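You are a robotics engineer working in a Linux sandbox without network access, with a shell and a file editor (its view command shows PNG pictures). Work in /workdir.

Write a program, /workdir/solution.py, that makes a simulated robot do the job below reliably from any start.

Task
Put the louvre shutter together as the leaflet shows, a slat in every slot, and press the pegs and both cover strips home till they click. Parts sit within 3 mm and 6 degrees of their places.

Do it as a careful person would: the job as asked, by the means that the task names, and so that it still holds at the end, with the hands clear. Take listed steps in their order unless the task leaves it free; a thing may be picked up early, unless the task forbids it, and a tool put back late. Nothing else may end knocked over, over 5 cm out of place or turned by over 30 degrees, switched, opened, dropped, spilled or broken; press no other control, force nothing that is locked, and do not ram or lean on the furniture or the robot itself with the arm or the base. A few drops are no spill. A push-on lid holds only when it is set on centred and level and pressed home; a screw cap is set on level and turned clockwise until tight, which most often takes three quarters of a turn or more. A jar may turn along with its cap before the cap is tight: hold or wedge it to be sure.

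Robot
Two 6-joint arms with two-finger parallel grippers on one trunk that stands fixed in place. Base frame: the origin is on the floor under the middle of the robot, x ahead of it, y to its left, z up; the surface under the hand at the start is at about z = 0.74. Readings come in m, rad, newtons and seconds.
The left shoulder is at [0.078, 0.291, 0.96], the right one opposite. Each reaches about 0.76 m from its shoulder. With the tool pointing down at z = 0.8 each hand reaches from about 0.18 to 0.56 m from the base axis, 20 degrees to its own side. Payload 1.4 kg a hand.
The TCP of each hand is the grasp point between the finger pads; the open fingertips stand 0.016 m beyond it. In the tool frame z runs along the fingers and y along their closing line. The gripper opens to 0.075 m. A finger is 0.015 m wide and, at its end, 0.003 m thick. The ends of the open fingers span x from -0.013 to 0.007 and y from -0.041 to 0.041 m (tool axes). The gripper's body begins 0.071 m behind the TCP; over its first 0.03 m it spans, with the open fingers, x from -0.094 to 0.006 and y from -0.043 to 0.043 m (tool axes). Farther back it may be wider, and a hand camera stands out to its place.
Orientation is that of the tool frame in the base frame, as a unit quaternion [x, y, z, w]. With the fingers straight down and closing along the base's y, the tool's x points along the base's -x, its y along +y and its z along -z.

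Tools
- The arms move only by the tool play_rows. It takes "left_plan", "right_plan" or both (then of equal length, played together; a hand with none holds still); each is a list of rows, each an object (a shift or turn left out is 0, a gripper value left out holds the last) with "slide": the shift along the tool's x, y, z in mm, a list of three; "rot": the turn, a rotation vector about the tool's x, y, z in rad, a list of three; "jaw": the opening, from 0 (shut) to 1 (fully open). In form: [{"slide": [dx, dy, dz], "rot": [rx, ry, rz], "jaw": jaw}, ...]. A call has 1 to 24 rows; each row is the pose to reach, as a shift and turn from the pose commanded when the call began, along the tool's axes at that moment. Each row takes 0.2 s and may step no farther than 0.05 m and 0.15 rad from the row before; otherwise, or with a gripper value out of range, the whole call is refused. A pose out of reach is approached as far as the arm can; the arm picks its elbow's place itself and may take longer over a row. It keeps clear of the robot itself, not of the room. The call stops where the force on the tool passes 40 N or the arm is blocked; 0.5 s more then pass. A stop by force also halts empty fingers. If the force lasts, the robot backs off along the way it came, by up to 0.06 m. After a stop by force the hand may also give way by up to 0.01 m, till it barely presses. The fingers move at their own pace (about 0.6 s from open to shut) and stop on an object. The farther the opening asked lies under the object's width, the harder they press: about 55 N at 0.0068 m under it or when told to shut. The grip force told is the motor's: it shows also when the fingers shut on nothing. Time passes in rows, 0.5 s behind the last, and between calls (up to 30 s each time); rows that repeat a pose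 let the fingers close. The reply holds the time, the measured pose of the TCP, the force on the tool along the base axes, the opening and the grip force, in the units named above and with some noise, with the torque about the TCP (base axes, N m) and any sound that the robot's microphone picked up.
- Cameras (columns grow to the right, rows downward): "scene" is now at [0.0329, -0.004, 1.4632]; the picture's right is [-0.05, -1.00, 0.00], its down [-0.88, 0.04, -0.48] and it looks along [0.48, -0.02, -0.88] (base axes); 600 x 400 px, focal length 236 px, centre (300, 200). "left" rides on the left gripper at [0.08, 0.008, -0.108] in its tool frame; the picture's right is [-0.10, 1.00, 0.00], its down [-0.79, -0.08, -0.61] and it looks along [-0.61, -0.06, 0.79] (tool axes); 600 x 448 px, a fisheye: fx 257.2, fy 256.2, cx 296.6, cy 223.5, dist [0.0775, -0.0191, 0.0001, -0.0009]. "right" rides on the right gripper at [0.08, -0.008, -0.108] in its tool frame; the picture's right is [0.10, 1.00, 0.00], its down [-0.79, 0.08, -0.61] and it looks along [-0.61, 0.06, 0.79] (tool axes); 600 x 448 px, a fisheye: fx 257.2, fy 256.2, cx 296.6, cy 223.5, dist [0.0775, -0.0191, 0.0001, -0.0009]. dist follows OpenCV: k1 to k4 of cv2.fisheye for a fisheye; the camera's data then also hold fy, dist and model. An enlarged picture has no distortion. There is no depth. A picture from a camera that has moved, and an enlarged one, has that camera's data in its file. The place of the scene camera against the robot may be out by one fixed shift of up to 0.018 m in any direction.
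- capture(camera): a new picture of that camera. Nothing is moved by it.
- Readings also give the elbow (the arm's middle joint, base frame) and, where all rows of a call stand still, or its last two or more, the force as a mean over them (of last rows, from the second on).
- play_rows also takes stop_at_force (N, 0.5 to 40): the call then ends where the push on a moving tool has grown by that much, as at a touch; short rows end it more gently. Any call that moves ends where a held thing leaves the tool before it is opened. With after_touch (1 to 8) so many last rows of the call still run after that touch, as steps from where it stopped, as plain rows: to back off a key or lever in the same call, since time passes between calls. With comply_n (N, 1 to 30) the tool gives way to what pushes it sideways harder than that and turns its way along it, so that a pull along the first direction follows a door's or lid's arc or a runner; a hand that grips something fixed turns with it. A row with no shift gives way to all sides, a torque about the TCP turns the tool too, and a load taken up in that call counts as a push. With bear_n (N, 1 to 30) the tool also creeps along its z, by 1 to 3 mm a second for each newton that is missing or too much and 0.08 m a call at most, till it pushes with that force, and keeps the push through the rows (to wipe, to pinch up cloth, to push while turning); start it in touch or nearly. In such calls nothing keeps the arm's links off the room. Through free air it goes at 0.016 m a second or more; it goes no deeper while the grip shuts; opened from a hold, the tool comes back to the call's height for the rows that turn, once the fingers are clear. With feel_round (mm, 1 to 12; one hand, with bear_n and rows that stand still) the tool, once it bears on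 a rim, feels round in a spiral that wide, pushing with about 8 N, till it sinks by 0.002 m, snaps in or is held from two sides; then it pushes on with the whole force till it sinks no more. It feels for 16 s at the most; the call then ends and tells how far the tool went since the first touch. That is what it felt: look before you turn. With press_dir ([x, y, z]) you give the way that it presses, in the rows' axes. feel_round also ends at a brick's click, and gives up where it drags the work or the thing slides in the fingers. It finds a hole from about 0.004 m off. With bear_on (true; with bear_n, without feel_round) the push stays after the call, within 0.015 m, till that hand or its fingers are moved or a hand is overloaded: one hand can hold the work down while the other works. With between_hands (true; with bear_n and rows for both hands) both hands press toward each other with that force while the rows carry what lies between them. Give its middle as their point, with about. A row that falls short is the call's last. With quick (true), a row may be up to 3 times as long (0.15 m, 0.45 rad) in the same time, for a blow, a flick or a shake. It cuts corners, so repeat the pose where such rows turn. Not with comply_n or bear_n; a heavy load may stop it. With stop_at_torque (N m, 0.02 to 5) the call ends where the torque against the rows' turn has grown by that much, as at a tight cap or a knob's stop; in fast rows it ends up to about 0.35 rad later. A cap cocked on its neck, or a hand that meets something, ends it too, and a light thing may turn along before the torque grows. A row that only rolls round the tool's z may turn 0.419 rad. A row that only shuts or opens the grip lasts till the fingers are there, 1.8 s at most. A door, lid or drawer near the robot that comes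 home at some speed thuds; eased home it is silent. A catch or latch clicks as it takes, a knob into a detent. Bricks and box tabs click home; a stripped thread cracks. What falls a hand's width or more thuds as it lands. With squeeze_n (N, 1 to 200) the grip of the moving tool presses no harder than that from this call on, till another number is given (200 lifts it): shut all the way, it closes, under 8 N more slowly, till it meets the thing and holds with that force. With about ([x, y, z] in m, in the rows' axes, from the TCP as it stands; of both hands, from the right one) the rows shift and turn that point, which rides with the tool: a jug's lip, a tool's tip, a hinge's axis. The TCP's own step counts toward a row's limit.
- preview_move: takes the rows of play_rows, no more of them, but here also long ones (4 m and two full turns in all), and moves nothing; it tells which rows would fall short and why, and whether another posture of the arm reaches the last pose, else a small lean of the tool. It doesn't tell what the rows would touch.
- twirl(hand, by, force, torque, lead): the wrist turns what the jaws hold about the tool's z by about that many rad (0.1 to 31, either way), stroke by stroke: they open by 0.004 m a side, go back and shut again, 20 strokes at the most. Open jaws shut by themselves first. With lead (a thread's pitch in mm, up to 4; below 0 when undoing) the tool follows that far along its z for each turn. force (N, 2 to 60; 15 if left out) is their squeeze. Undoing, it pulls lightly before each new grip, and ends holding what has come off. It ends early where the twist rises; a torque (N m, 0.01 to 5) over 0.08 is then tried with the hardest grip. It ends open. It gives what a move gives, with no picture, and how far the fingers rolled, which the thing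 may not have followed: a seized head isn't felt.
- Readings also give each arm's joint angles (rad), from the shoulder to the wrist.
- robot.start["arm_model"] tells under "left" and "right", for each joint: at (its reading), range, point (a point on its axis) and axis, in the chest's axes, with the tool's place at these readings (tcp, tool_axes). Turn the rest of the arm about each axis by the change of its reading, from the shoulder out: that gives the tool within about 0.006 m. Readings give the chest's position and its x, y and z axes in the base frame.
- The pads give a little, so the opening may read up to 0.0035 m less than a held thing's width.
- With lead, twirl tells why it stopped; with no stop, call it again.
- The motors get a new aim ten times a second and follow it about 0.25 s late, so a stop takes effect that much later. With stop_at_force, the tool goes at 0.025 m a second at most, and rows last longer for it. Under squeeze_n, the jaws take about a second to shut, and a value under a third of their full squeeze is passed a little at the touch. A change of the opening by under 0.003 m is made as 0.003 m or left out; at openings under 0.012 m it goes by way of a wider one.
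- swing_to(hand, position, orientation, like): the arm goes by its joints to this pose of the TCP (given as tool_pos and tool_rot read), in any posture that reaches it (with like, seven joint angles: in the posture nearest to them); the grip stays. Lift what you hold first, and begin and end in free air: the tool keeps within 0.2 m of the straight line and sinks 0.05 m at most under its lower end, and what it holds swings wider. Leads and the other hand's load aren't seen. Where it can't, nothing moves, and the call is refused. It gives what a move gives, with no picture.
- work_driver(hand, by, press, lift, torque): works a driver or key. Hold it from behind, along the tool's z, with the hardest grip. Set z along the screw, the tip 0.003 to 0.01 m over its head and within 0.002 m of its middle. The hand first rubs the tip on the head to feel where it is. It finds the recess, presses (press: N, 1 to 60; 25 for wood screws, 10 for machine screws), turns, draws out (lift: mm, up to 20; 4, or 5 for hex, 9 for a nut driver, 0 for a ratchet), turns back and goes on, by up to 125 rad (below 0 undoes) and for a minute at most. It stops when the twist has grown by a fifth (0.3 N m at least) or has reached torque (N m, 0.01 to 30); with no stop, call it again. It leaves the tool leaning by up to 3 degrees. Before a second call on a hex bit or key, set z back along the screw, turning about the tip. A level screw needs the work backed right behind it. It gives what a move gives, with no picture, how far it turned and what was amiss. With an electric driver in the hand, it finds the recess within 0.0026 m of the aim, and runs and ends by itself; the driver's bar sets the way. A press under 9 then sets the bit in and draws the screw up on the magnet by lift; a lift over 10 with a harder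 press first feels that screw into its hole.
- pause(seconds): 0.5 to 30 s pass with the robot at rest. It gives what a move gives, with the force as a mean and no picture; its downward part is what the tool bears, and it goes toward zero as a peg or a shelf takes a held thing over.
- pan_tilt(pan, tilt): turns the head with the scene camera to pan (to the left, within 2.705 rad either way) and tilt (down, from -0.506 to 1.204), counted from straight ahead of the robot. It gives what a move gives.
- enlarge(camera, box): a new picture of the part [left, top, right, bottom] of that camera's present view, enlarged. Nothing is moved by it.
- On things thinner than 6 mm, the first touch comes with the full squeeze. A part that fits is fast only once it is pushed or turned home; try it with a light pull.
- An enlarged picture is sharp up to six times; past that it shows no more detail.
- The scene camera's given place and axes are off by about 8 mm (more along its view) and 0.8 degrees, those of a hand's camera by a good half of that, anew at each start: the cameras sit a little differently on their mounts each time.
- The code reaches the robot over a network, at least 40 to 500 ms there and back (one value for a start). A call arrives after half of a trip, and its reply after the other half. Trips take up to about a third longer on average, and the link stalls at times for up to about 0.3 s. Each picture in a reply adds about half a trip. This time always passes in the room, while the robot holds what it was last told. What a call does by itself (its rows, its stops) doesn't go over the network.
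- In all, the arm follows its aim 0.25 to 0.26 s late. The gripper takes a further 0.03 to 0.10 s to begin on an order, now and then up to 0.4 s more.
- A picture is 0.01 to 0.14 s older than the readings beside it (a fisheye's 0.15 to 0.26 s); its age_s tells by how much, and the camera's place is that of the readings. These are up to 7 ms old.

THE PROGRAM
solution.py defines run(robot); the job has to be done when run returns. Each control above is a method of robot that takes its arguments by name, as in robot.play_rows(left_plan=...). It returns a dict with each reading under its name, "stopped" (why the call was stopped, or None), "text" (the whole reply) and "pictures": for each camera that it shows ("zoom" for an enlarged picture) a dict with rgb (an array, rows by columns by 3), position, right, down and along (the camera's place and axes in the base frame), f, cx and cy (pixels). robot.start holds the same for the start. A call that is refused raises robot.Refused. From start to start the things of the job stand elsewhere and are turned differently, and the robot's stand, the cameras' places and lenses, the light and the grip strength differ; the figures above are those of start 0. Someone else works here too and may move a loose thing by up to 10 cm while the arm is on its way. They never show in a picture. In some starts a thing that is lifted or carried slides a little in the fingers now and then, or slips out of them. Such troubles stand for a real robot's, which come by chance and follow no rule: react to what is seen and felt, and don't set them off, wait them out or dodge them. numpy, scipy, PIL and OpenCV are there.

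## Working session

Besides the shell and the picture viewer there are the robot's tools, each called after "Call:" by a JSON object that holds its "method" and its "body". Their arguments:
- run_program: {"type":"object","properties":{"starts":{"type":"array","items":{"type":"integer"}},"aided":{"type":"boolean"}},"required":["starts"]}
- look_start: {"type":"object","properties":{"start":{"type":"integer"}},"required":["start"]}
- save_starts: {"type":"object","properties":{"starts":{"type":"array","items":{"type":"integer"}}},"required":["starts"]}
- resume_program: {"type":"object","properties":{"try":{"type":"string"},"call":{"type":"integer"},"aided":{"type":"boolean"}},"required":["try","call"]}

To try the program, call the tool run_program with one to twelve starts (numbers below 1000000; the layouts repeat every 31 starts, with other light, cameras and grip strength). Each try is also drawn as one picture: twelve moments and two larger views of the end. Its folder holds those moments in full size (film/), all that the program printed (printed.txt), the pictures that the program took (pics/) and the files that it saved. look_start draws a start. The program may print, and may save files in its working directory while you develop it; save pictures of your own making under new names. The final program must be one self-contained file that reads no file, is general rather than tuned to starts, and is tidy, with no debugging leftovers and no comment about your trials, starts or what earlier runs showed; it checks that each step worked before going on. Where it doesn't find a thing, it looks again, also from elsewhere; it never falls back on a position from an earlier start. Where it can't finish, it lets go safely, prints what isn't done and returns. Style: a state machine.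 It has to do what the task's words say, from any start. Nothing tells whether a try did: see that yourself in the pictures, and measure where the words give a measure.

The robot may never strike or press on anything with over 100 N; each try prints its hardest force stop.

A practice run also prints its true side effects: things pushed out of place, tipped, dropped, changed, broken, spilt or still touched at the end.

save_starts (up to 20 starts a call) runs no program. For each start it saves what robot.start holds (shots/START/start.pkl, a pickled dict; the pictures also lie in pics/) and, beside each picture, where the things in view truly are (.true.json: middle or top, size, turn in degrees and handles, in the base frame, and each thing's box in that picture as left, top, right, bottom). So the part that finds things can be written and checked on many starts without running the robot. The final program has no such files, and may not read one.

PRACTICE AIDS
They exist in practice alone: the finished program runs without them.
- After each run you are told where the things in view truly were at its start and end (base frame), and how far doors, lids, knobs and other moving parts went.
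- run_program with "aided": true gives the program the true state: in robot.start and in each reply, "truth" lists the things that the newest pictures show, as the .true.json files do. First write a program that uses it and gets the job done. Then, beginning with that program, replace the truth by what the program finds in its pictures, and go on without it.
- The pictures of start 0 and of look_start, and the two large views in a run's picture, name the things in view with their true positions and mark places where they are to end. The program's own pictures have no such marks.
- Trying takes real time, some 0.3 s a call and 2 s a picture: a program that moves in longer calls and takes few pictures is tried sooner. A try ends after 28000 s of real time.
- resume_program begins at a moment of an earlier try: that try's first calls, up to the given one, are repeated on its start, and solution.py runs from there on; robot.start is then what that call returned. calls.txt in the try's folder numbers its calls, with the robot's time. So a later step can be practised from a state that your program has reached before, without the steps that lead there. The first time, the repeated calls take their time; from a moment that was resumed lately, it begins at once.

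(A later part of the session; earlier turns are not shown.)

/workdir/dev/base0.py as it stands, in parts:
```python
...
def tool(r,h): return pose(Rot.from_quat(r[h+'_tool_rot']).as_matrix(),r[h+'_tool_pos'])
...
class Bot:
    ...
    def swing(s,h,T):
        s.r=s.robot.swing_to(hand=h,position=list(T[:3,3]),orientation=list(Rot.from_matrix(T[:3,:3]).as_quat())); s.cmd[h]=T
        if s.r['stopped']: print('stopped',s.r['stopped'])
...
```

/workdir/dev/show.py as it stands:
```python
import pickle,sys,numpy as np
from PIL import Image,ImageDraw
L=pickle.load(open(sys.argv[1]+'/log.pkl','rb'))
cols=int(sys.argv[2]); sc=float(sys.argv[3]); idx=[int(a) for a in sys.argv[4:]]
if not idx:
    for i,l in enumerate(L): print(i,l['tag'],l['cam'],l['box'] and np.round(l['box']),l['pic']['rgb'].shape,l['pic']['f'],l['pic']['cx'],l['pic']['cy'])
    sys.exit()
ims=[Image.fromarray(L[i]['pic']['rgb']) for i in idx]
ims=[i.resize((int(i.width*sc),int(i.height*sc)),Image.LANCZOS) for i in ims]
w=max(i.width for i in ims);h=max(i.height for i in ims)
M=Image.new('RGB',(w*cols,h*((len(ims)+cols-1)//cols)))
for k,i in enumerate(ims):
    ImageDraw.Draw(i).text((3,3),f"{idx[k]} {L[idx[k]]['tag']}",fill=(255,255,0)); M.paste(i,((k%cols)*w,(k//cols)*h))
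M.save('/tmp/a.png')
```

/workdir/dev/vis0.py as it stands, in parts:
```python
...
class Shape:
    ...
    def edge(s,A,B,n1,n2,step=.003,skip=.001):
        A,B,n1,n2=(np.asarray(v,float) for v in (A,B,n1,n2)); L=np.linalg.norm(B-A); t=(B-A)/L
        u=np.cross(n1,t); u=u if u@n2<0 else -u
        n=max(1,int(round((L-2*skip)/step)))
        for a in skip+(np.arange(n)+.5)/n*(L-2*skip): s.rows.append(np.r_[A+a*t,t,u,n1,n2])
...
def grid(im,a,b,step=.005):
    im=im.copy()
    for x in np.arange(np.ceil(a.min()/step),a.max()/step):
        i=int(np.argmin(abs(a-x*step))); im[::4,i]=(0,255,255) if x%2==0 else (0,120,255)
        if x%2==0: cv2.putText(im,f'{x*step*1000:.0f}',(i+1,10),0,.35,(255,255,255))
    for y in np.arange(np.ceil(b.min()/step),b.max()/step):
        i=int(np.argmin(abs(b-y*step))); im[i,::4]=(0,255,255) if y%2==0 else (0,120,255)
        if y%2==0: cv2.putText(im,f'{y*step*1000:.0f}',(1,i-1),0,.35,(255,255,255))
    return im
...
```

View /tmp/a.png

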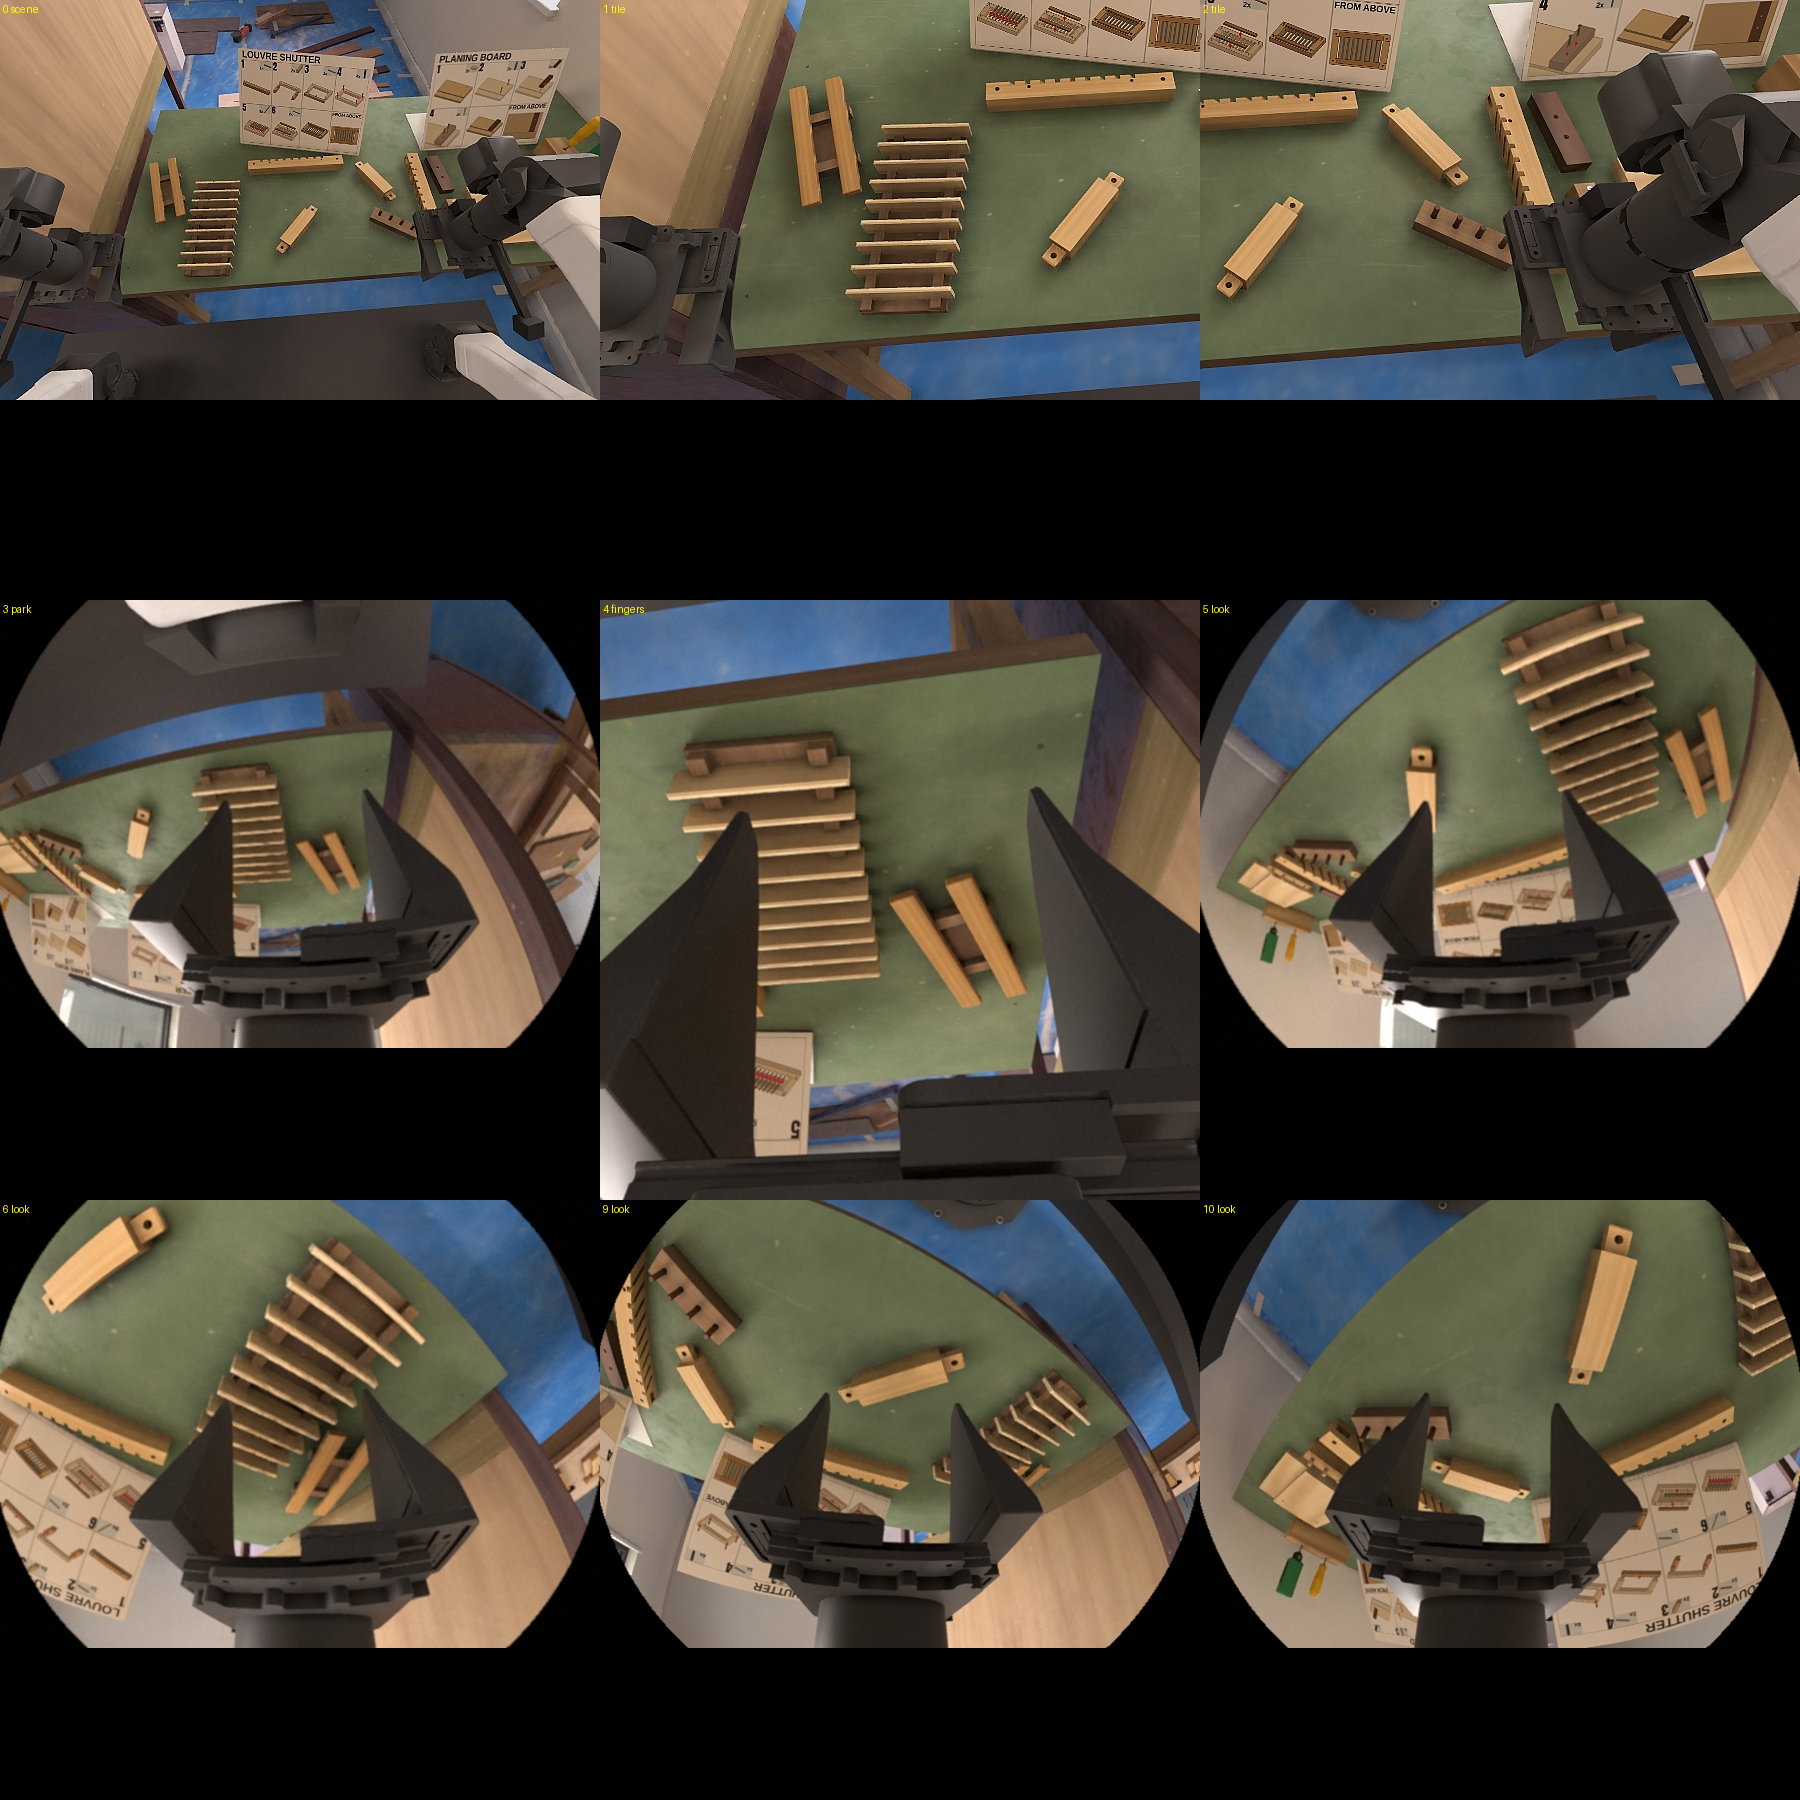

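```bash
cd /workdir; sed -i "s/l\['box'\] and np.round(l\['box'\])/l['box']/" dev/show.py
cat > src/a_geom.py <<'EOF'
"""Puts the louvre shutter together: frame, pegs, slats and cover strips.

One Gaussian belief holds the errors of both arms and all cameras and the poses of all parts.
Edge fits of the parts' models to pictures keep it up to date, and a state machine (Job) works
through the leaflet's steps, looking before and after each of them.
"""
import itertools

import cv2
import numpy as np
from scipy.spatial import ConvexHull
from scipy.spatial.transform import Rotation

MM = 0.001
TABLE = 0.74
EX, EY, EZ = np.eye(3)


class Setback(Exception):
    """A step did not go as planned; the state machine looks again and starts it anew."""


# ---------------------------------------------------------------- poses

def rot(vector):
    return cv2.Rodrigues(np.asarray(vector, float))[0]


def rotvec(T):
    return cv2.Rodrigues(np.ascontiguousarray(T[:3, :3]))[0].ravel()


def pose(R, p=(0, 0, 0)):
    T = np.eye(4)
    T[:3, :3], T[:3, 3] = R, p
    return T


def shift(x=0.0, y=0.0, z=0.0):
    return pose(np.eye(3), (x, y, z))


def turn(x=0.0, y=0.0, z=0.0):
    return pose(rot((x, y, z)))


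def flat(x, y, z, yaw):
    return pose(rot((0, 0, yaw)), (x, y, z))


def yaw_of(T):
    return np.arctan2(T[1, 0] - T[0, 1], T[0, 0] + T[1, 1])


def inv(T):
    return pose(T[:3, :3].T, -T[:3, :3].T @ T[:3, 3])


def apply(T, points):
    return np.asarray(points, float) @ T[:3, :3].T + T[:3, 3]


def from_twist(d):
    return pose(rot(d[3:]), d[:3])


def twist(A, B):
    """The shift and turn from pose A to pose B, in A's axes."""
    D = inv(A) @ B
    return np.r_[D[:3, 3], rotvec(D)]


def between(A, B, share):
    return A @ from_twist(share * twist(A, B))


def adjoint(T):
    R, p = T[:3, :3], T[:3, 3]
    A = np.zeros((6, 6))
    A[:3, :3] = A[3:, 3:] = R
    A[:3, 3:] = np.array([[0, -p[2], p[1]], [p[2], 0, -p[0]], [-p[1], p[0], 0]]) @ R
    return A


def norm(v):
    return np.linalg.norm(v, axis=-1)


def unit(v):
    return v / (norm(v)[..., None] + 1e-12)


def wrap(angle):
    return (angle + np.pi) % (2 * np.pi) - np.pi


# ---------------------------------------------------------------- arm kinematics

SIDE = {'left': 1, 'right': -1}
DOWN = pose(np.diag([-1.0, 1.0, -1.0]))
JOINT_MIN = np.array([-2.583, -1.536, 0.035, -1.536, 0.035, -2.059])
JOINT_MAX = np.array([3.019, 2.059, 3.054, 1.536, 3.107, 2.059])
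STIFFNESS = np.array([80.0, 80.0, 80.0, 10.0, 10.0, 10.0])
UPPER_ARM, FOREARM, FOREARM_BEND = 0.264, np.hypot(0.245, 0.06), np.arctan2(0.06, 0.245)
WRIST, TOOL_LENGTH, TOOL_OFFSET = 0.074, 0.1663, 0.044
LINK_MASSES = ((1, 1.4, (0, 0, 0.13)), (2, 1.0, (0.12, 0, 0.05)), (3, 0.45, (0, 0, -0.04)),
               (4, 0.4, (0, 0, -0.01)), (6, 0.7, (-0.04, 0, -0.1)))


def arm_base(side):
    return np.array([0.06, 0.3 * side, 0.96])


def chain(side, q):
    """The poses of the six links and of the tool."""
    steps = (pose(rot((0, 0, -side * q[0])), arm_base(side)),
             pose(rot((0, q[1], 0)), (0.02, 0, 0)),
             pose(rot((0, q[2] - np.pi / 2, 0)), (0, 0, UPPER_ARM)),
             pose(rot((0, q[3] - np.pi / 2, 0)), (0.245, 0, 0.06)),
             pose(rot((side * (q[4] - np.pi / 2), 0, 0)), (0, 0, -WRIST)),
             turn(z=side * q[5]),
             shift(-TOOL_OFFSET, 0, -TOOL_LENGTH) @ DOWN)
    return list(itertools.accumulate(steps, np.matmul))


def forward(side, q):
    return chain(side, q)[-1]


def joint_twists(side, links, point=(0, 0, 0)):
    """6 x 6: the speed of `point` and the turn of the tool for each joint."""
    local = (-side * EZ, EY, EY, EY, side * EX, side * EZ)
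    axes = np.array([T[:3, :3] @ a for T, a in zip(links, local)])
    arms = np.asarray(point) - np.array([T[:3, 3] for T in links[:6]])
    return np.c_[np.cross(axes, arms), axes].T


def gravity_torques(side, links):
    torques = np.zeros(6)
    for link, mass, centre in LINK_MASSES:
        lift = joint_twists(side, links, apply(links[link], centre))[2]
        torques[:link + 1] -= 9.81 * mass * lift[:link + 1]
    return torques


def inverse(side, T):
    """Joint angles for tool poses (..., 4, 4); NaN where the arm is too short."""
    x, z = T[..., :3, 0], T[..., :3, 2]
    w = T[..., :3, 3] - TOOL_OFFSET * x - TOOL_LENGTH * z - arm_base(side)
    azimuth = np.arctan2(w[..., 1], w[..., 0])
    c, s = np.cos(azimuth), np.sin(azimuth)
    roll = np.arcsin(np.clip(c * z[..., 1] - s * z[..., 0], -1, 1))
    pitch = np.arctan2(-(c * z[..., 0] + s * z[..., 1]), -z[..., 2])
    r = np.hypot(w[..., 0], w[..., 1]) - 0.02 + WRIST * np.sin(pitch)
    h = w[..., 2] + WRIST * np.cos(pitch)
    cosine = (r * r + h * h - UPPER_ARM ** 2 - FOREARM ** 2) / (2 * UPPER_ARM * FOREARM)
    bend = np.arccos(np.where(np.abs(cosine) <= 1, cosine, np.nan))
    q1 = np.arctan2(r, h) - np.arctan2(FOREARM * np.sin(bend), UPPER_ARM + FOREARM * np.cos(bend))
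    q2 = bend + FOREARM_BEND
    out, across = -(c * x[..., 0] + s * x[..., 1]), s * x[..., 0] - c * x[..., 1]
    ahead = np.cos(pitch) * out + np.sin(pitch) * x[..., 2]
    up = np.sin(pitch) * out - np.cos(pitch) * x[..., 2]
    spin = np.arctan2(np.cos(roll) * across + np.sin(roll) * up, ahead)
    return np.stack([-side * azimuth, q1, q2, pitch + np.pi - q1 - q2,
                     np.pi / 2 + side * roll, side * spin], -1)


def leeway(q):
    """How far joint angles are from their limits and from a stretched elbow; below 0 if out of reach."""
    room = np.minimum(q - JOINT_MIN, JOINT_MAX - q).min(-1)
    return np.nan_to_num(np.minimum(room, (q[..., 2] - FOREARM_BEND) / 3), nan=-1.0)
EOF
cat > src/b_parts.py <<'EOF'


# ---------------------------------------------------------------- models of the parts

SLOT_X = -87.57 * MM + 25 * MM * np.arange(9)
SLOT_SLANT = np.radians(40)
RAIL_X, STILE_Y, PEG_Y, PIN_X, PIN_Y = 137 * MM, 78 * MM, 74 * MM, 85 * MM, 73 * MM
LIGHT_ON_DARK, DARK_ON_LIGHT = (1.0, -0.5, 0.0), (0.0, -1.0, 0.0)


def corners(low, high):
    return np.array(list(itertools.product(*zip(low, high))), float)


def block(half, chamfer=0.0, centre=(0, 0, 0)):
    """The corners of a box, with all its edges chamfered."""
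    half = np.asarray(half, float)
    sizes = [half - chamfer * (1 - axis) for axis in np.eye(3)] if chamfer else [half]
    return np.vstack([corners(-size, size) for size in sizes]) + centre


def rod(rings, centre=(0, 0, 0), sides=16):
    """The corners of an upright round rod, from (radius, height) pairs."""
    angles = np.arange(sides) * 2 * np.pi / sides
    return np.array([(r * np.cos(a), r * np.sin(a), z) for r, z in rings for a in angles]) + centre


class Shape:
    """Convex pieces that hide things, and points on the edges that a camera sees.

    An edge point has a place, a tangent, a direction into its face, that face's normal and the
    normal of the face beyond the edge.
    """

    def __init__(self, half, colour=LIGHT_ON_DARK, step=3 * MM):
        self.half, self.colour, self.step = np.asarray(half, float), np.float32(colour), step
        self.pieces, self.vertices, self.edges = [], np.zeros((0, 3)), np.zeros((0, 5, 3))

    def add_edge(self, a, b, face, beyond):
        a, b = np.asarray(a, float), np.asarray(b, float)
        length, tangent = norm(b - a), unit(b - a)
        inward = np.cross(face, tangent)
        inward *= -np.sign(inward @ beyond)
        count = max(1, round((length - 2 * MM) / self.step))
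        places = MM + (np.arange(count) + 0.5) / count * (length - 2 * MM)
        rows = [(a + s * tangent, tangent, inward, face, beyond) for s in places]
        self.edges = np.concatenate([self.edges, rows])

    def add_piece(self, points, edges=True, shortest=2.5 * MM):
        hull = ConvexHull(points)
        self.pieces.append(np.unique(hull.equations.round(7) + 0.0, axis=0))
        self.vertices = np.vstack([self.vertices, points[hull.vertices]])
        for i, neighbours in enumerate(hull.neighbors if edges else ()):
            for k, j in enumerate(neighbours):
                a, b = points[np.delete(hull.simplices[i], k)]
                face, beyond = hull.equations[i, :3], hull.equations[j, :3]
                if face @ beyond < 0.999 and norm(b - a) > shortest:
                    self.add_edge(a, b, face, beyond)
        return self

    def add_hole(self, centre, radius):
        out = rod([(1, 0)], sides=12)
        rows = [(centre + radius * u, np.cross(EZ, u), u, EZ, -u) for u in out]
        self.edges = np.concatenate([self.edges, rows])

    def drop_edges(self, unwanted):
        self.edges = self.edges[~unwanted(*(self.edges[:, 0].T / MM))]


def stile_shape(side):
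    """The slots face -side along y and run down toward -x."""
    shape = Shape(np.array([155, 18, 16]) * MM)
    shape.add_piece(block(shape.half))
    shape.drop_edges(lambda x, y, z: (z > 15.9) & (y * side < -17.9)
                     & (np.abs(x[:, None] - SLOT_X / MM).min(1) < 5.4))
    top, mouth, back, width = 16 * MM, -18 * MM * side, -10 * MM * side, 4.4 * MM
    for x in SLOT_X:
        shape.add_edge((x - width, back, top), (x + width, back, top), EZ, -side * EY)
        for s in (-1, 1):
            shape.add_edge((x + s * width, mouth, top), (x + s * width, back, top), EZ, -s * EX)
    for s in (-1, 1):
        shape.add_hole((s * RAIL_X, (PEG_Y - STILE_Y) * side, top), 4.2 * MM)
        shape.add_hole((s * PIN_X, (PIN_Y - STILE_Y) * side, top), 3.25 * MM)
    return shape


def rail_shape():
    """Its length lies along x."""
    shape = Shape(np.array([86, 18, 16]) * MM)
    shape.add_piece(block(np.array([60, 18, 16]) * MM))
    for s in (-1, 1):
        tenon = np.vstack([block(np.array([12, 12, 5]) * MM, centre=(s * 72 * MM, 0, 0)),
                           block(np.array([13, 10, 3]) * MM, centre=(s * 73 * MM, 0, 0))])
        shape.add_piece(tenon, shortest=4 * MM)
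        shape.add_hole((s * PEG_Y, 0, 5 * MM), 4.3 * MM)
    shape.drop_edges(lambda x, y, z: (np.abs(np.abs(x) - 60) < 0.1) & (np.abs(y) < 12.1) & (np.abs(z) < 5.1))
    return shape


def slat_shape():
    """Its length lies along x and its thickness along y."""
    shape = Shape(np.array([67, 3, 16]) * MM)
    return shape.add_piece(block(shape.half, 1.5 * MM))


def peg_shape():
    shape = Shape(np.array([4, 4, 20.5]) * MM, DARK_ON_LIGHT, 2 * MM)
    rings = np.array([(3, -20.5), (4, -19.5), (4, 19.5), (3, 20.5)]) * MM
    return shape.add_piece(rod(rings), shortest=MM)


def strip_shape():
    shape = Shape(np.array([115, 12, 3]) * MM)
    return shape.add_piece(block(shape.half))


def holder_shape():
    shape = Shape(np.array([66, 20, 11]) * MM, (1.0, -1.0, 0.0))
    return shape.add_piece(block(shape.half))


def finger_shape(side):
    """Its pad lies in the plane y = 0 and faces -side; the other axes are the tool's."""
    shape = Shape(np.zeros(3), DARK_ON_LIGHT, 1.5 * MM)
    levels = ((16, -3, 1.5), (0, -13, 4.5), (-11.5, -16, 6.5), (-50, -28, 22.5), (-71, -32, 22.5))
    points = [(x, side * y, z) for z, rear, thick in levels for x in (6, rear) for y in (0, thick)]
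    return shape.add_piece(np.array(points) * MM, edges=False)


def palm_shape():
    shape = Shape(np.zeros(3))
    shape.add_piece(corners((-0.094, -0.05, -0.11), (0.01, 0.05, -0.064)), edges=False)
    return shape.add_piece(corners((-0.085, -0.04, -0.27), (0.0, 0.04, -0.11)), edges=False)
EOF
cat > src/c_vision.py <<'EOF'


# ---------------------------------------------------------------- the belief

class Belief:
    """A joint Gaussian over the errors of all its members (arms, cameras, parts)."""

    def __init__(self):
        self.cov, self.members = np.zeros((0, 0)), []

    def enrol(self, member, sigma):
        member.at = slice(len(self.cov), len(self.cov) + len(sigma))
        self.cov = np.pad(self.cov, (0, len(sigma)))
        self.members.append(member)
        self.widen(member.at, sigma)

    def widen(self, at, sigma, keep=1.0):
        """Keeps a share of what is known of some errors and adds new doubt to them."""
        keep = np.broadcast_to(keep, len(sigma))
        self.cov[at] *= keep[:, None]
        self.cov[:, at] *= keep
        self.cov[at, at] += np.diag(np.square(sigma))

    def update(self, H, residual):
        """A Kalman update with measurements of unit variance."""
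        gain = np.linalg.solve(H @ self.cov @ H.T + np.eye(len(H)), H @ self.cov).T
        error = gain @ residual
        self.cov = self.cov - gain @ H @ self.cov
        self.cov = (self.cov + self.cov.T) / 2
        for member in self.members:
            member.correct(error[member.at])


class Body:
    """Something rigid, with an uncertain pose on its parent (None: the room)."""

    def __init__(self, belief, T, sigma, parent=None, shape=None, name=''):
        self.belief, self.T, self.parent, self.shape, self.name = belief, T.copy(), parent, shape, name
        belief.enrol(self, sigma)

    def world(self):
        return self.T if self.parent is None else self.parent.world() @ self.T

    def jacobian(self):
        J = np.zeros((6, len(self.belief.cov))) if self.parent is None else self.parent.jacobian()
        J[:, self.at] += adjoint(self.world())
        return J

    def correct(self, error):
        self.T = self.T @ from_twist(error)

    def put(self, parent, T, sigma):
        self.parent, self.T = parent, T.copy()
        self.belief.widen(self.at, sigma, 0.0)

    def doubt(self, sigma):
        self.belief.widen(self.at, sigma)

    def rides_on(self, other):
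        return self.parent is other or (isinstance(self.parent, Body) and self.parent.rides_on(other))


def on_plane(distance, angle):
    """The doubt about something that lies flat."""
    return np.array([distance, distance, 0.1 * MM, 0.001, 0.001, angle])


class ArmModel:
    """Where a tool truly is, given the joint readings.

    The errors are the arm's seat, joint offsets, sag under gravity and slack that changes as it moves.
    """
    SEAT, OFFSET, SAG, SLACK = (slice(6 * i, 6 * i + 6) for i in range(4))
    SLACK_SIGMA = np.array([2.0, 1.0, 1.0, 2.5, 2.5, 2.5]) * MM

    def __init__(self, belief, side, q):
        self.belief, self.side, self.error = belief, side, np.zeros(24)
        self.error[self.SAG] = np.array([0, 0.7, 1.5, 3.5, 0.5, 0]) * MM
        sigma = np.r_[15, 15, 10, 12, 12, 15, 15, 15, 20, 35, 25, 25, 0, 0.6, 1, 3, 3, 0] * MM
        belief.enrol(self, np.r_[sigma, self.SLACK_SIGMA])
        self.q = q
        self.read(q)

    def read(self, q):
        keep = np.exp(-np.abs(q - self.q) / np.array([0.02, 0.2, 0.2, 0.15, 0.1, 0.1]))
        self.error[self.SLACK] *= keep
        self.belief.widen(slice(self.at.stop - 6, self.at.stop), self.SLACK_SIGMA * np.sqrt(1 - keep ** 2), keep)
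        self.q, self.load = q, gravity_torques(self.side, chain(self.side, q))
        self.correct(0.0)

    def seat(self):
        return shift(*arm_base(self.side)) @ from_twist(self.error[self.SEAT]) @ shift(*-arm_base(self.side))

    def bias(self, load):
        return self.error[self.OFFSET] + self.error[self.SAG] * load + self.error[self.SLACK]

    def correct(self, error):
        self.error += error
        self.links = self.seat() @ np.array(chain(self.side, self.q + self.bias(self.load)))

    def world(self):
        return self.links[-1]

    def jacobian(self):
        J, joints = np.zeros((6, len(self.belief.cov))), joint_twists(self.side, self.links)
        J[:, self.at] = np.c_[adjoint(shift(*arm_base(self.side))), joints, joints * self.load, joints]
        return J

    def rough_joints(self, T):
        """The readings that go with true tool poses (..., 4, 4), with the sag as it is now."""
        return inverse(self.side, inv(self.seat()) @ T) - self.bias(self.load)

    def joints_for(self, T):
        q = inverse(self.side, inv(self.seat()) @ T)
        if np.isnan(q).any():
            raise Setback('a pose is out of reach')
        return q - self.bias(gravity_torques(self.side, chain(self.side, q - self.bias(self.load))))


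# ---------------------------------------------------------------- pictures

def camera_pose(picture):
    U, _, V = np.linalg.svd(np.c_[picture['right'], picture['down'], picture['along']])
    return pose(U @ V, picture['position'])


def sample(image, pixels):
    pixels = np.asarray(pixels, np.float32)
    return cv2.remap(image, pixels[..., 0], pixels[..., 1], cv2.INTER_LINEAR, borderMode=cv2.BORDER_REPLICATE)


class View:
    """A picture and the camera that took it."""

    def __init__(self, picture, camera):
        self.camera, self.rgb = camera, np.float32(picture['rgb'])
        self.size = np.array(self.rgb.shape[1::-1])
        self.focal = np.array([picture['f'], picture.get('fy', picture['f'])])
        self.centre = np.array([picture['cx'], picture['cy']]) - 0.5
        self.dist = picture['dist'] if picture.get('model') == 'fisheye' else None
        self.level = max(np.percentile(self.rgb[::4, ::4, 1], 70), 40) / 120

    def lens(self, points):
        """Pixels of points given in the camera's axes."""
        if self.dist is None:
            return self.centre + self.focal * points[..., :2] / np.maximum(points[..., 2:], MM)
        radius = norm(points[..., :2])
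        angle = np.arctan2(radius, points[..., 2])
        bent = angle * np.polyval(np.r_[self.dist[::-1], 1], angle ** 2)
        return self.centre + self.focal * points[..., :2] * (bent / np.maximum(radius, 1e-9))[..., None]

    def project(self, points):
        return self.lens(apply(inv(self.camera.world()), points))

    def shows(self, pixels, margin=4):
        inside = ((pixels > margin) & (pixels < self.size - 1 - margin)).all(-1)
        return inside if self.dist is None else inside & (norm(pixels - self.centre) < 1.08 * self.focal[0])

    def channel(self, colour, blur):
        return cv2.GaussianBlur(self.rgb @ colour / np.float32(self.level), (0, 0), blur)


def first_hit(eye, rays, shape, T, grow=0.0):
    """How far rays go till they enter a shape; infinite where they miss it."""
    eye, rays = apply(inv(T), eye), rays @ T[:3, :3]
    nearest = np.full(len(rays), np.inf)
    for planes in shape.pieces:
        slope = rays @ planes[:, :3].T
        reach = (grow - planes[:, 3] - planes[:, :3] @ eye) / np.where(np.abs(slope) < 1e-9, 1e-9, slope)
        enter = np.where(slope <= -1e-9, reach, -np.inf).max(1)
        leave = np.where(slope > -1e-9, reach, np.inf).min(1)
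        nearest = np.where((enter < leave) & (enter > 0), np.minimum(nearest, enter), nearest)
    return nearest


class Fit:
    """The pose of a body that lays its edges on those of a picture."""
    FLOOR = np.array([0.15, 0.15, 0.15, 1.5, 1.5, 1.5]) * MM
    CONTRAST = 6.0

    def __init__(self, view, body, others):
        self.view, self.body = view, body
        self.start = inv(view.camera.world()) @ body.world()
        self.H = adjoint(inv(body.world())) @ (body.jacobian() - view.camera.jacobian())
        self.cov = self.H @ body.belief.cov @ self.H.T + np.diag(self.FLOOR ** 2) / 100
        self.others = [(shape, inv(body.world()) @ T, grow, alike) for shape, T, grow, alike in others]
        self.image = view.channel(body.shape.colour, 0.6)
        self.offset, self.info, self.score, self.count = np.zeros(6), np.zeros((6, 6)), 0.0, 0
        self.edges = self.visible_edges(self.offset)

    def visible_edges(self, offset):
        shape, T = self.body.shape, self.start @ from_twist(offset)
        eye, up = inv(T)[:3, 3], self.body.world()[2, :3]
        place, _, _, face, beyond = shape.edges.transpose(1, 0, 2)
        rays = unit(place - eye)
        outline = (rays * beyond).sum(1) > 0.0
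        lit = ((face - beyond) @ up > 0.8) & (shape.colour[0] > 0)
        seen = apply(T, place)
        edges = shape.edges[((rays * face).sum(1) < -0.02) & (outline | lit) & (seen[:, 2] > 0)
                            & self.view.shows(self.view.lens(seen))]
        place, tangent, inward = edges[:, :3].transpose(1, 0, 2)
        rays, distance = unit(place - eye), norm(place - eye)
        outward = unit(np.cross(rays, tangent))
        outward *= -np.sign((outward * inward).sum(1))[:, None]
        past = unit(rays + outward * 2 / self.view.focal[0])
        keep = first_hit(eye, rays, shape, np.eye(4)) > distance - 2 * MM
        for other, U, grow, alike in self.others:
            keep &= first_hit(eye, rays, other, U, grow) > distance + grow
            if alike:
                keep &= np.isinf(first_hit(eye, past, other, U))
        return edges[keep]

    def project(self, offset):
        """Pixels of the edge points, their normals toward the face, and their change with the offset."""
        T = self.start @ from_twist(offset)
        place, tangent, inward = self.edges[:, :3].transpose(1, 0, 2)
        pixels = self.view.lens(apply(T, place))
        G = np.stack([self.view.lens(apply(T, place + 1e-5 * e)) - pixels for e in np.eye(3)], -1) / 1e-5
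        normals = unit(np.einsum('nij,nj->ni', G, tangent)) @ [[0, 1], [-1, 0]]
        normals *= np.sign(np.einsum('ni,nij,nj->n', normals, G, inward))[:, None]
        return pixels, normals, np.concatenate([G, np.cross(place[:, None], G)], -1)

    def guesses(self, count=3):
        """Likely offsets, from scoring many draws on ever sharper pictures."""
        pixels, normals, J = (a[::len(self.edges) // 150 + 1] for a in self.project(np.zeros(6)))
        values, vectors = np.linalg.eigh(self.cov)
        root = vectors * np.sqrt(np.maximum(values, 0))
        moves = (J @ root).reshape(-1, 6)
        values, vectors = np.linalg.eigh(moves.T @ moves / len(pixels))
        root, moves, spread = root @ vectors, moves @ vectors, np.sqrt(np.maximum(values, 1e-9))
        if spread.max() < 1.2:
            return [np.zeros(6)]
        random = np.random.default_rng(0)
        best, jitter = np.zeros((1, 6)), np.full(6, 1.4)
        for blur in np.geomspace(max(spread.max() / 5, 1.5), 1.2, 4):
            image = self.view.channel(self.body.shape.colour, blur)
            slopes = np.dstack(np.gradient(image)[::-1]) * np.float32(blur * 2.5 / 25)
            draws = np.vstack([best, best[np.arange(2500) % len(best)] + random.normal(size=(2500, 6)) * jitter])
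            seen = sample(slopes, pixels + (draws @ moves.T).reshape(len(draws), -1, 2))
            merit = np.tanh((seen * normals).sum(-1)).mean(1) - 0.004 * (draws ** 2).sum(1)
            draws, best = draws[np.argsort(-merit)[:600]], []
            while len(draws) and len(best) < 12:
                best.append(draws[0])
                draws = draws[norm((draws - draws[0]) * spread) > 1.5 * blur]
            best, jitter = np.array(best), np.minimum(0.8 * blur / spread, 0.8)
        return list(best[:count] @ root.T)

    def measure(self, pixels, normals, reach):
        """How far along the normals the picture's edges lie, and how strong they are."""
        steps = np.arange(-reach - 1.5, reach + 1.51, 0.5)
        line = pixels[:, None] + steps[:, None] * normals[:, None]
        along = normals[:, None] @ [[0, 1], [-1, 0]]
        profile = sum(sample(self.image, line + k * along) for k in (-1, 0, 1)) / 3
        slope, steps, rows = profile[:, 4:] - profile[:, :-4], steps[2:-2], np.arange(len(pixels))
        peak = (slope[:, 1:-1] >= slope[:, :-2]) & (slope[:, 1:-1] > slope[:, 2:])
        j = 1 + np.argmax(peak * slope[:, 1:-1] * np.exp(-0.5 * (steps[1:-1] / reach) ** 2), 1)
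        a, b, c = slope[rows, j - 1], slope[rows, j], slope[rows, j + 1]
        where = steps[j] + 0.25 * np.clip((a - c) / np.minimum(a - 2 * b + c, -1e-6), -2, 2)
        return where, np.where(peak[rows, j - 1] & (b > self.CONTRAST), b, 0.0)

    def refine(self, offset):
        prior = np.linalg.inv(self.cov)
        self.edges = self.visible_edges(offset)
        if len(self.edges) < 8:
            return 0.0, offset, np.zeros((6, 6)), np.zeros(6), self.edges
        coarse = max(1.0, 0.3 * MM * self.view.focal[0] / norm(self.start[:3, 3]))
        for reach in np.array([4, 3, 2, 2]) * coarse:
            pixels, normals, J = self.project(offset)
            J = np.einsum('ni,nij->nj', normals, J)
            where, strength = self.measure(pixels, normals, reach)
            target = where + J @ offset
            for _ in range(3):
                miss = target - J @ offset
                weight = np.minimum(strength / 20, 1) / (1 + (2.5 * miss / reach) ** 2) ** 2 * (3 / reach) ** 2
                info, pull = J.T @ (J * weight[:, None]), J.T @ (weight * target)
                offset = np.linalg.solve(info + prior, pull)
        agree = (strength > 0) * np.exp(-0.5 * ((target - J @ offset) / (0.8 * coarse)) ** 2)
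        return agree.mean() - 0.002 * offset @ prior @ offset, offset, info, pull, self.edges

    def solve(self):
        if len(self.edges) >= 8:
            results = [self.refine(guess) for guess in self.guesses()]
            self.score, self.offset, self.info, self.pull, self.edges = max(results, key=lambda r: r[0])
            self.count = len(self.edges)
        return self

    def accept(self):
        """Tells the belief what was seen, allowing for small errors that all edge points share."""
        soften = np.linalg.inv(np.eye(6) + self.info * self.FLOOR ** 2)
        info, pull = soften @ self.info, soften @ self.pull
        values, vectors = np.linalg.eigh((info + info.T) / 2)
        root, vectors = np.sqrt(values[values > 1]), vectors[:, values > 1]
        self.body.belief.update((vectors * root).T @ self.H, vectors.T @ pull / root)
EOF
cat > dev/lib.py <<'EOF'
import glob,pickle,sys,time,json
for _f in sorted(glob.glob('/workdir/src/*.py')): exec(compile(open(_f).read(),_f,'exec'))
np.set_printoptions(precision=4,suppress=True,linewidth=170)
def save(ims,cols=1,fn='/tmp/a.png'):
    w=max(i.shape[1] for i in ims); rows=[]
    for k in range(0,len(ims),cols):
        h=max(i.shape[0] for i in ims[k:k+cols]); r=np.zeros((h,w*cols,3),np.uint8)
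        for j,i in enumerate(ims[k:k+cols]): r[:i.shape[0],j*w:j*w+i.shape[1]]=np.clip(i,0,255) if i.ndim==3 else np.clip(i,0,255)[...,None]
        rows.append(r)
    cv2.imwrite(fn,np.vstack(rows)[...,::-1])
def log_of(s): return pickle.load(open(f'/workdir/runs/{"011" if s<10 else "012"}_start{s}/log.pkl','rb'))
def draw_fit(im,f,sc=1,col=(0,255,0)):
    if len(f.edges)<1: return im
    px,n,J=f.project(f.offset); w,s=f.measure(px,n,3)
    for u,a,b in zip(px,w,s): cv2.circle(im,tuple(np.round((u+.5)*sc-.5).astype(int).tolist()),1 if sc>1 else 0,col if b>0 and abs(a)<1 else (255,0,0),-1)
    return im
def rectify(v,T,ax,lim,res,at=0):
    a=np.arange(lim[0],lim[1],res); b=np.arange(lim[2],lim[3],res)[::-1]
    X=np.full((len(b),len(a),3),float(at)); X[...,ax[0]]=a[None]; X[...,ax[1]]=b[:,None]
    u=v.project(apply(T,X)); im=cv2.remap(v.rgb,u[...,0].astype(np.float32),u[...,1].astype(np.float32),cv2.INTER_CUBIC)
    return np.clip(im,0,255).astype(np.uint8),a,b
def grid(im,a,b,step=.005):
    im=im.copy()
    for x in np.arange(np.ceil(a.min()/step),a.max()/step):
        i=int(np.argmin(abs(a-x*step))); im[::4,i]=(0,255,255) if x%2==0 else (0,120,255)
        if x%2==0: cv2.putText(im,f'{x*step*1000:.0f}',(i+1,10),0,.35,(255,255,255))
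    for y in np.arange(np.ceil(b.min()/step),b.max()/step):
        i=int(np.argmin(abs(b-y*step))); im[i,::4]=(0,255,255) if y%2==0 else (0,120,255)
        if y%2==0: cv2.putText(im,f'{y*step*1000:.0f}',(1,i-1),0,.35,(255,255,255))
    return im
EOF
cat > dev/t1.py <<'EOF'
exec(open('/workdir/dev/lib.py').read())
rng=np.random.default_rng(0)
for s in (1,-1):
    e=0
    for _ in range(200):
        q=np.array([.3,.5,1.5,.8,1.57,0])+rng.normal(size=6)*[.5,.3,.3,.3,.4,.8]
        e=max(e,abs(inverse(s,forward(s,q))-q).max())
    print(e)
ims=[]
for s in range(20):
    L=log_of(s); ims.append(L[0]['pic']['rgb'])
    r=L[0]['r']; q=np.delete(r['left_joint angles'],2)
    print(s,r['chest position'],np.round((forward(1,q)[:3,3]-r['left_tool_pos'])*1e3,1),L[0]['pic']['f'],np.round(twist(forward(1,np.delete(L[3]['r']['left_joint angles'],2)),camera_pose(L[3]['pic'])),4),L[3]['pic']['f'])
print(L[3]['pic']['right'],L[3]['pic']['position'],L[3]['pic'].keys(),L[4]['pic'].keys())
save([cv2.resize(i,None,fx=.75,fy=.75,interpolation=cv2.INTER_AREA) for i in ims],4)
EOF
python3 dev/t1.py
```

```text
1.887379141862766e-14
3.885780586188048e-15
0 [0.0, -0.0002, 0.9599] [-0.  -0.1  0.2] 235.5 [ 0.0795  0.0082 -0.1081 -0.4972 -0.5478  1.6022] 257.2
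1 [0.0002, 0.0001, 0.96] [0.4 0.1 0.1] 281.9 [ 0.0804  0.0083 -0.1079 -0.4958 -0.5481  1.603 ] 257.2
2 [0.0, -0.0001, 0.96] [0.1 0.1 0.1] 242.4 [ 0.0796  0.0076 -0.1081 -0.492  -0.5451  1.6024] 257.2
3 [-0.0, 0.0002, 0.9601] [-0.   0.  -0.4] 256.0 [ 0.0799  0.0083 -0.1083 -0.4959 -0.548   1.602 ] 257.2
4 [-0.0, -0.0001, 0.9599] [0.1 0.2 0. ] 261.0 [ 0.0803  0.0078 -0.1081 -0.496  -0.5481  1.6014] 257.2
5 [-0.0, -0.0, 0.9599] [ 0.3  0.1 -0.2] 231.3 [ 0.0801  0.008  -0.1081 -0.4973 -0.5473  1.6005] 257.2
6 [0.0001, -0.0, 0.96] [-0.  -0.1  0.3] 304.3 [ 0.0797  0.0076 -0.1078 -0.4955 -0.5479  1.6002] 257.2
7 [-0.0, 0.0001, 0.96] [ 0.2 -0.3  0.1] 280.8 [ 0.0803  0.0083 -0.1075 -0.4955 -0.5445  1.6017] 257.2
8 [0.0001, -0.0, 0.96] [-0.2  0.   0.2] 230.4 [ 0.0792  0.0078 -0.1077 -0.4965 -0.5476  1.602 ] 257.2
9 [-0.0001, 0.0, 0.96] [0.1 0.1 0.2] 225.7 [ 0.0797  0.0083 -0.1077 -0.4953 -0.5469  1.6   ] 257.2
10 [-0.0001, 0.0, 0.96] [ 0.1 -0.2  0.1] 256.1 [ 0.0797  0.0076 -0.1081 -0.4931 -0.5462  1.6024] 257.2
11 [-0.0001, 0.0, 0.96] [-0.   0.2  0.2] 303.9 [ 0.0822  0.008  -0.1062 -0.4961 -0.5467  1.603 ] 257.2
12 [0.0001, 0.0001, 0.9598] [-0. -0.  0.] 238.4 [ 0.0795  0.0077 -0.1079 -0.4945 -0.5475  1.6021] 257.2
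13 [-0.0001, -0.0, 0.9599] [ 0.   0.  -0.3] 292.9 [ 0.0818  0.008  -0.1063 -0.4968 -0.5483  1.6023] 257.2
14 [-0.0002, 0.0, 0.96] [ 0.1  0.1 -0. ] 286.6 [ 0.0794  0.0079 -0.1071 -0.4965 -0.5481  1.6001] 257.2
15 [0.0, -0.0002, 0.9601] [ 0.1  0.1 -0. ] 297.7 [ 0.0795  0.0075 -0.108  -0.4942 -0.5485  1.6024] 257.2
16 [0.0, -0.0001, 0.9599] [0.2 0.4 0.1] 238.9 [ 0.0796  0.0076 -0.1081 -0.4951 -0.5475  1.6024] 257.2
17 [0.0001, -0.0001, 0.9601] [-0.2  0.2 -0. ] 252.4 [ 0.0797  0.008  -0.1079 -0.4956 -0.5494  1.6001] 257.2
18 [0.0001, 0.0001, 0.9599] [ 0.5 -0.1  0.2] 229.5 [ 0.0802  0.0081 -0.1082 -0.4957 -0.5471  1.6004] 257.2
19 [-0.0001, 0.0, 0.9599] [0.2 0.3 0. ] 305.4 [ 0.08    0.0072 -0.108  -0.4937 -0.5489  1.6016] 257.2
[0.0983 0.995  0.0182] [0.0865 0.3058 1.0949] dict_keys(['position', 'right', 'down', 'along', 'f', 'cx', 'cy', 'fy', 'dist', 'model', 'age_s', 'rgb']) dict_keys(['position', 'right', 'down', 'along', 'f', 'cx', 'cy', 'age_s', 'rgb'])
```

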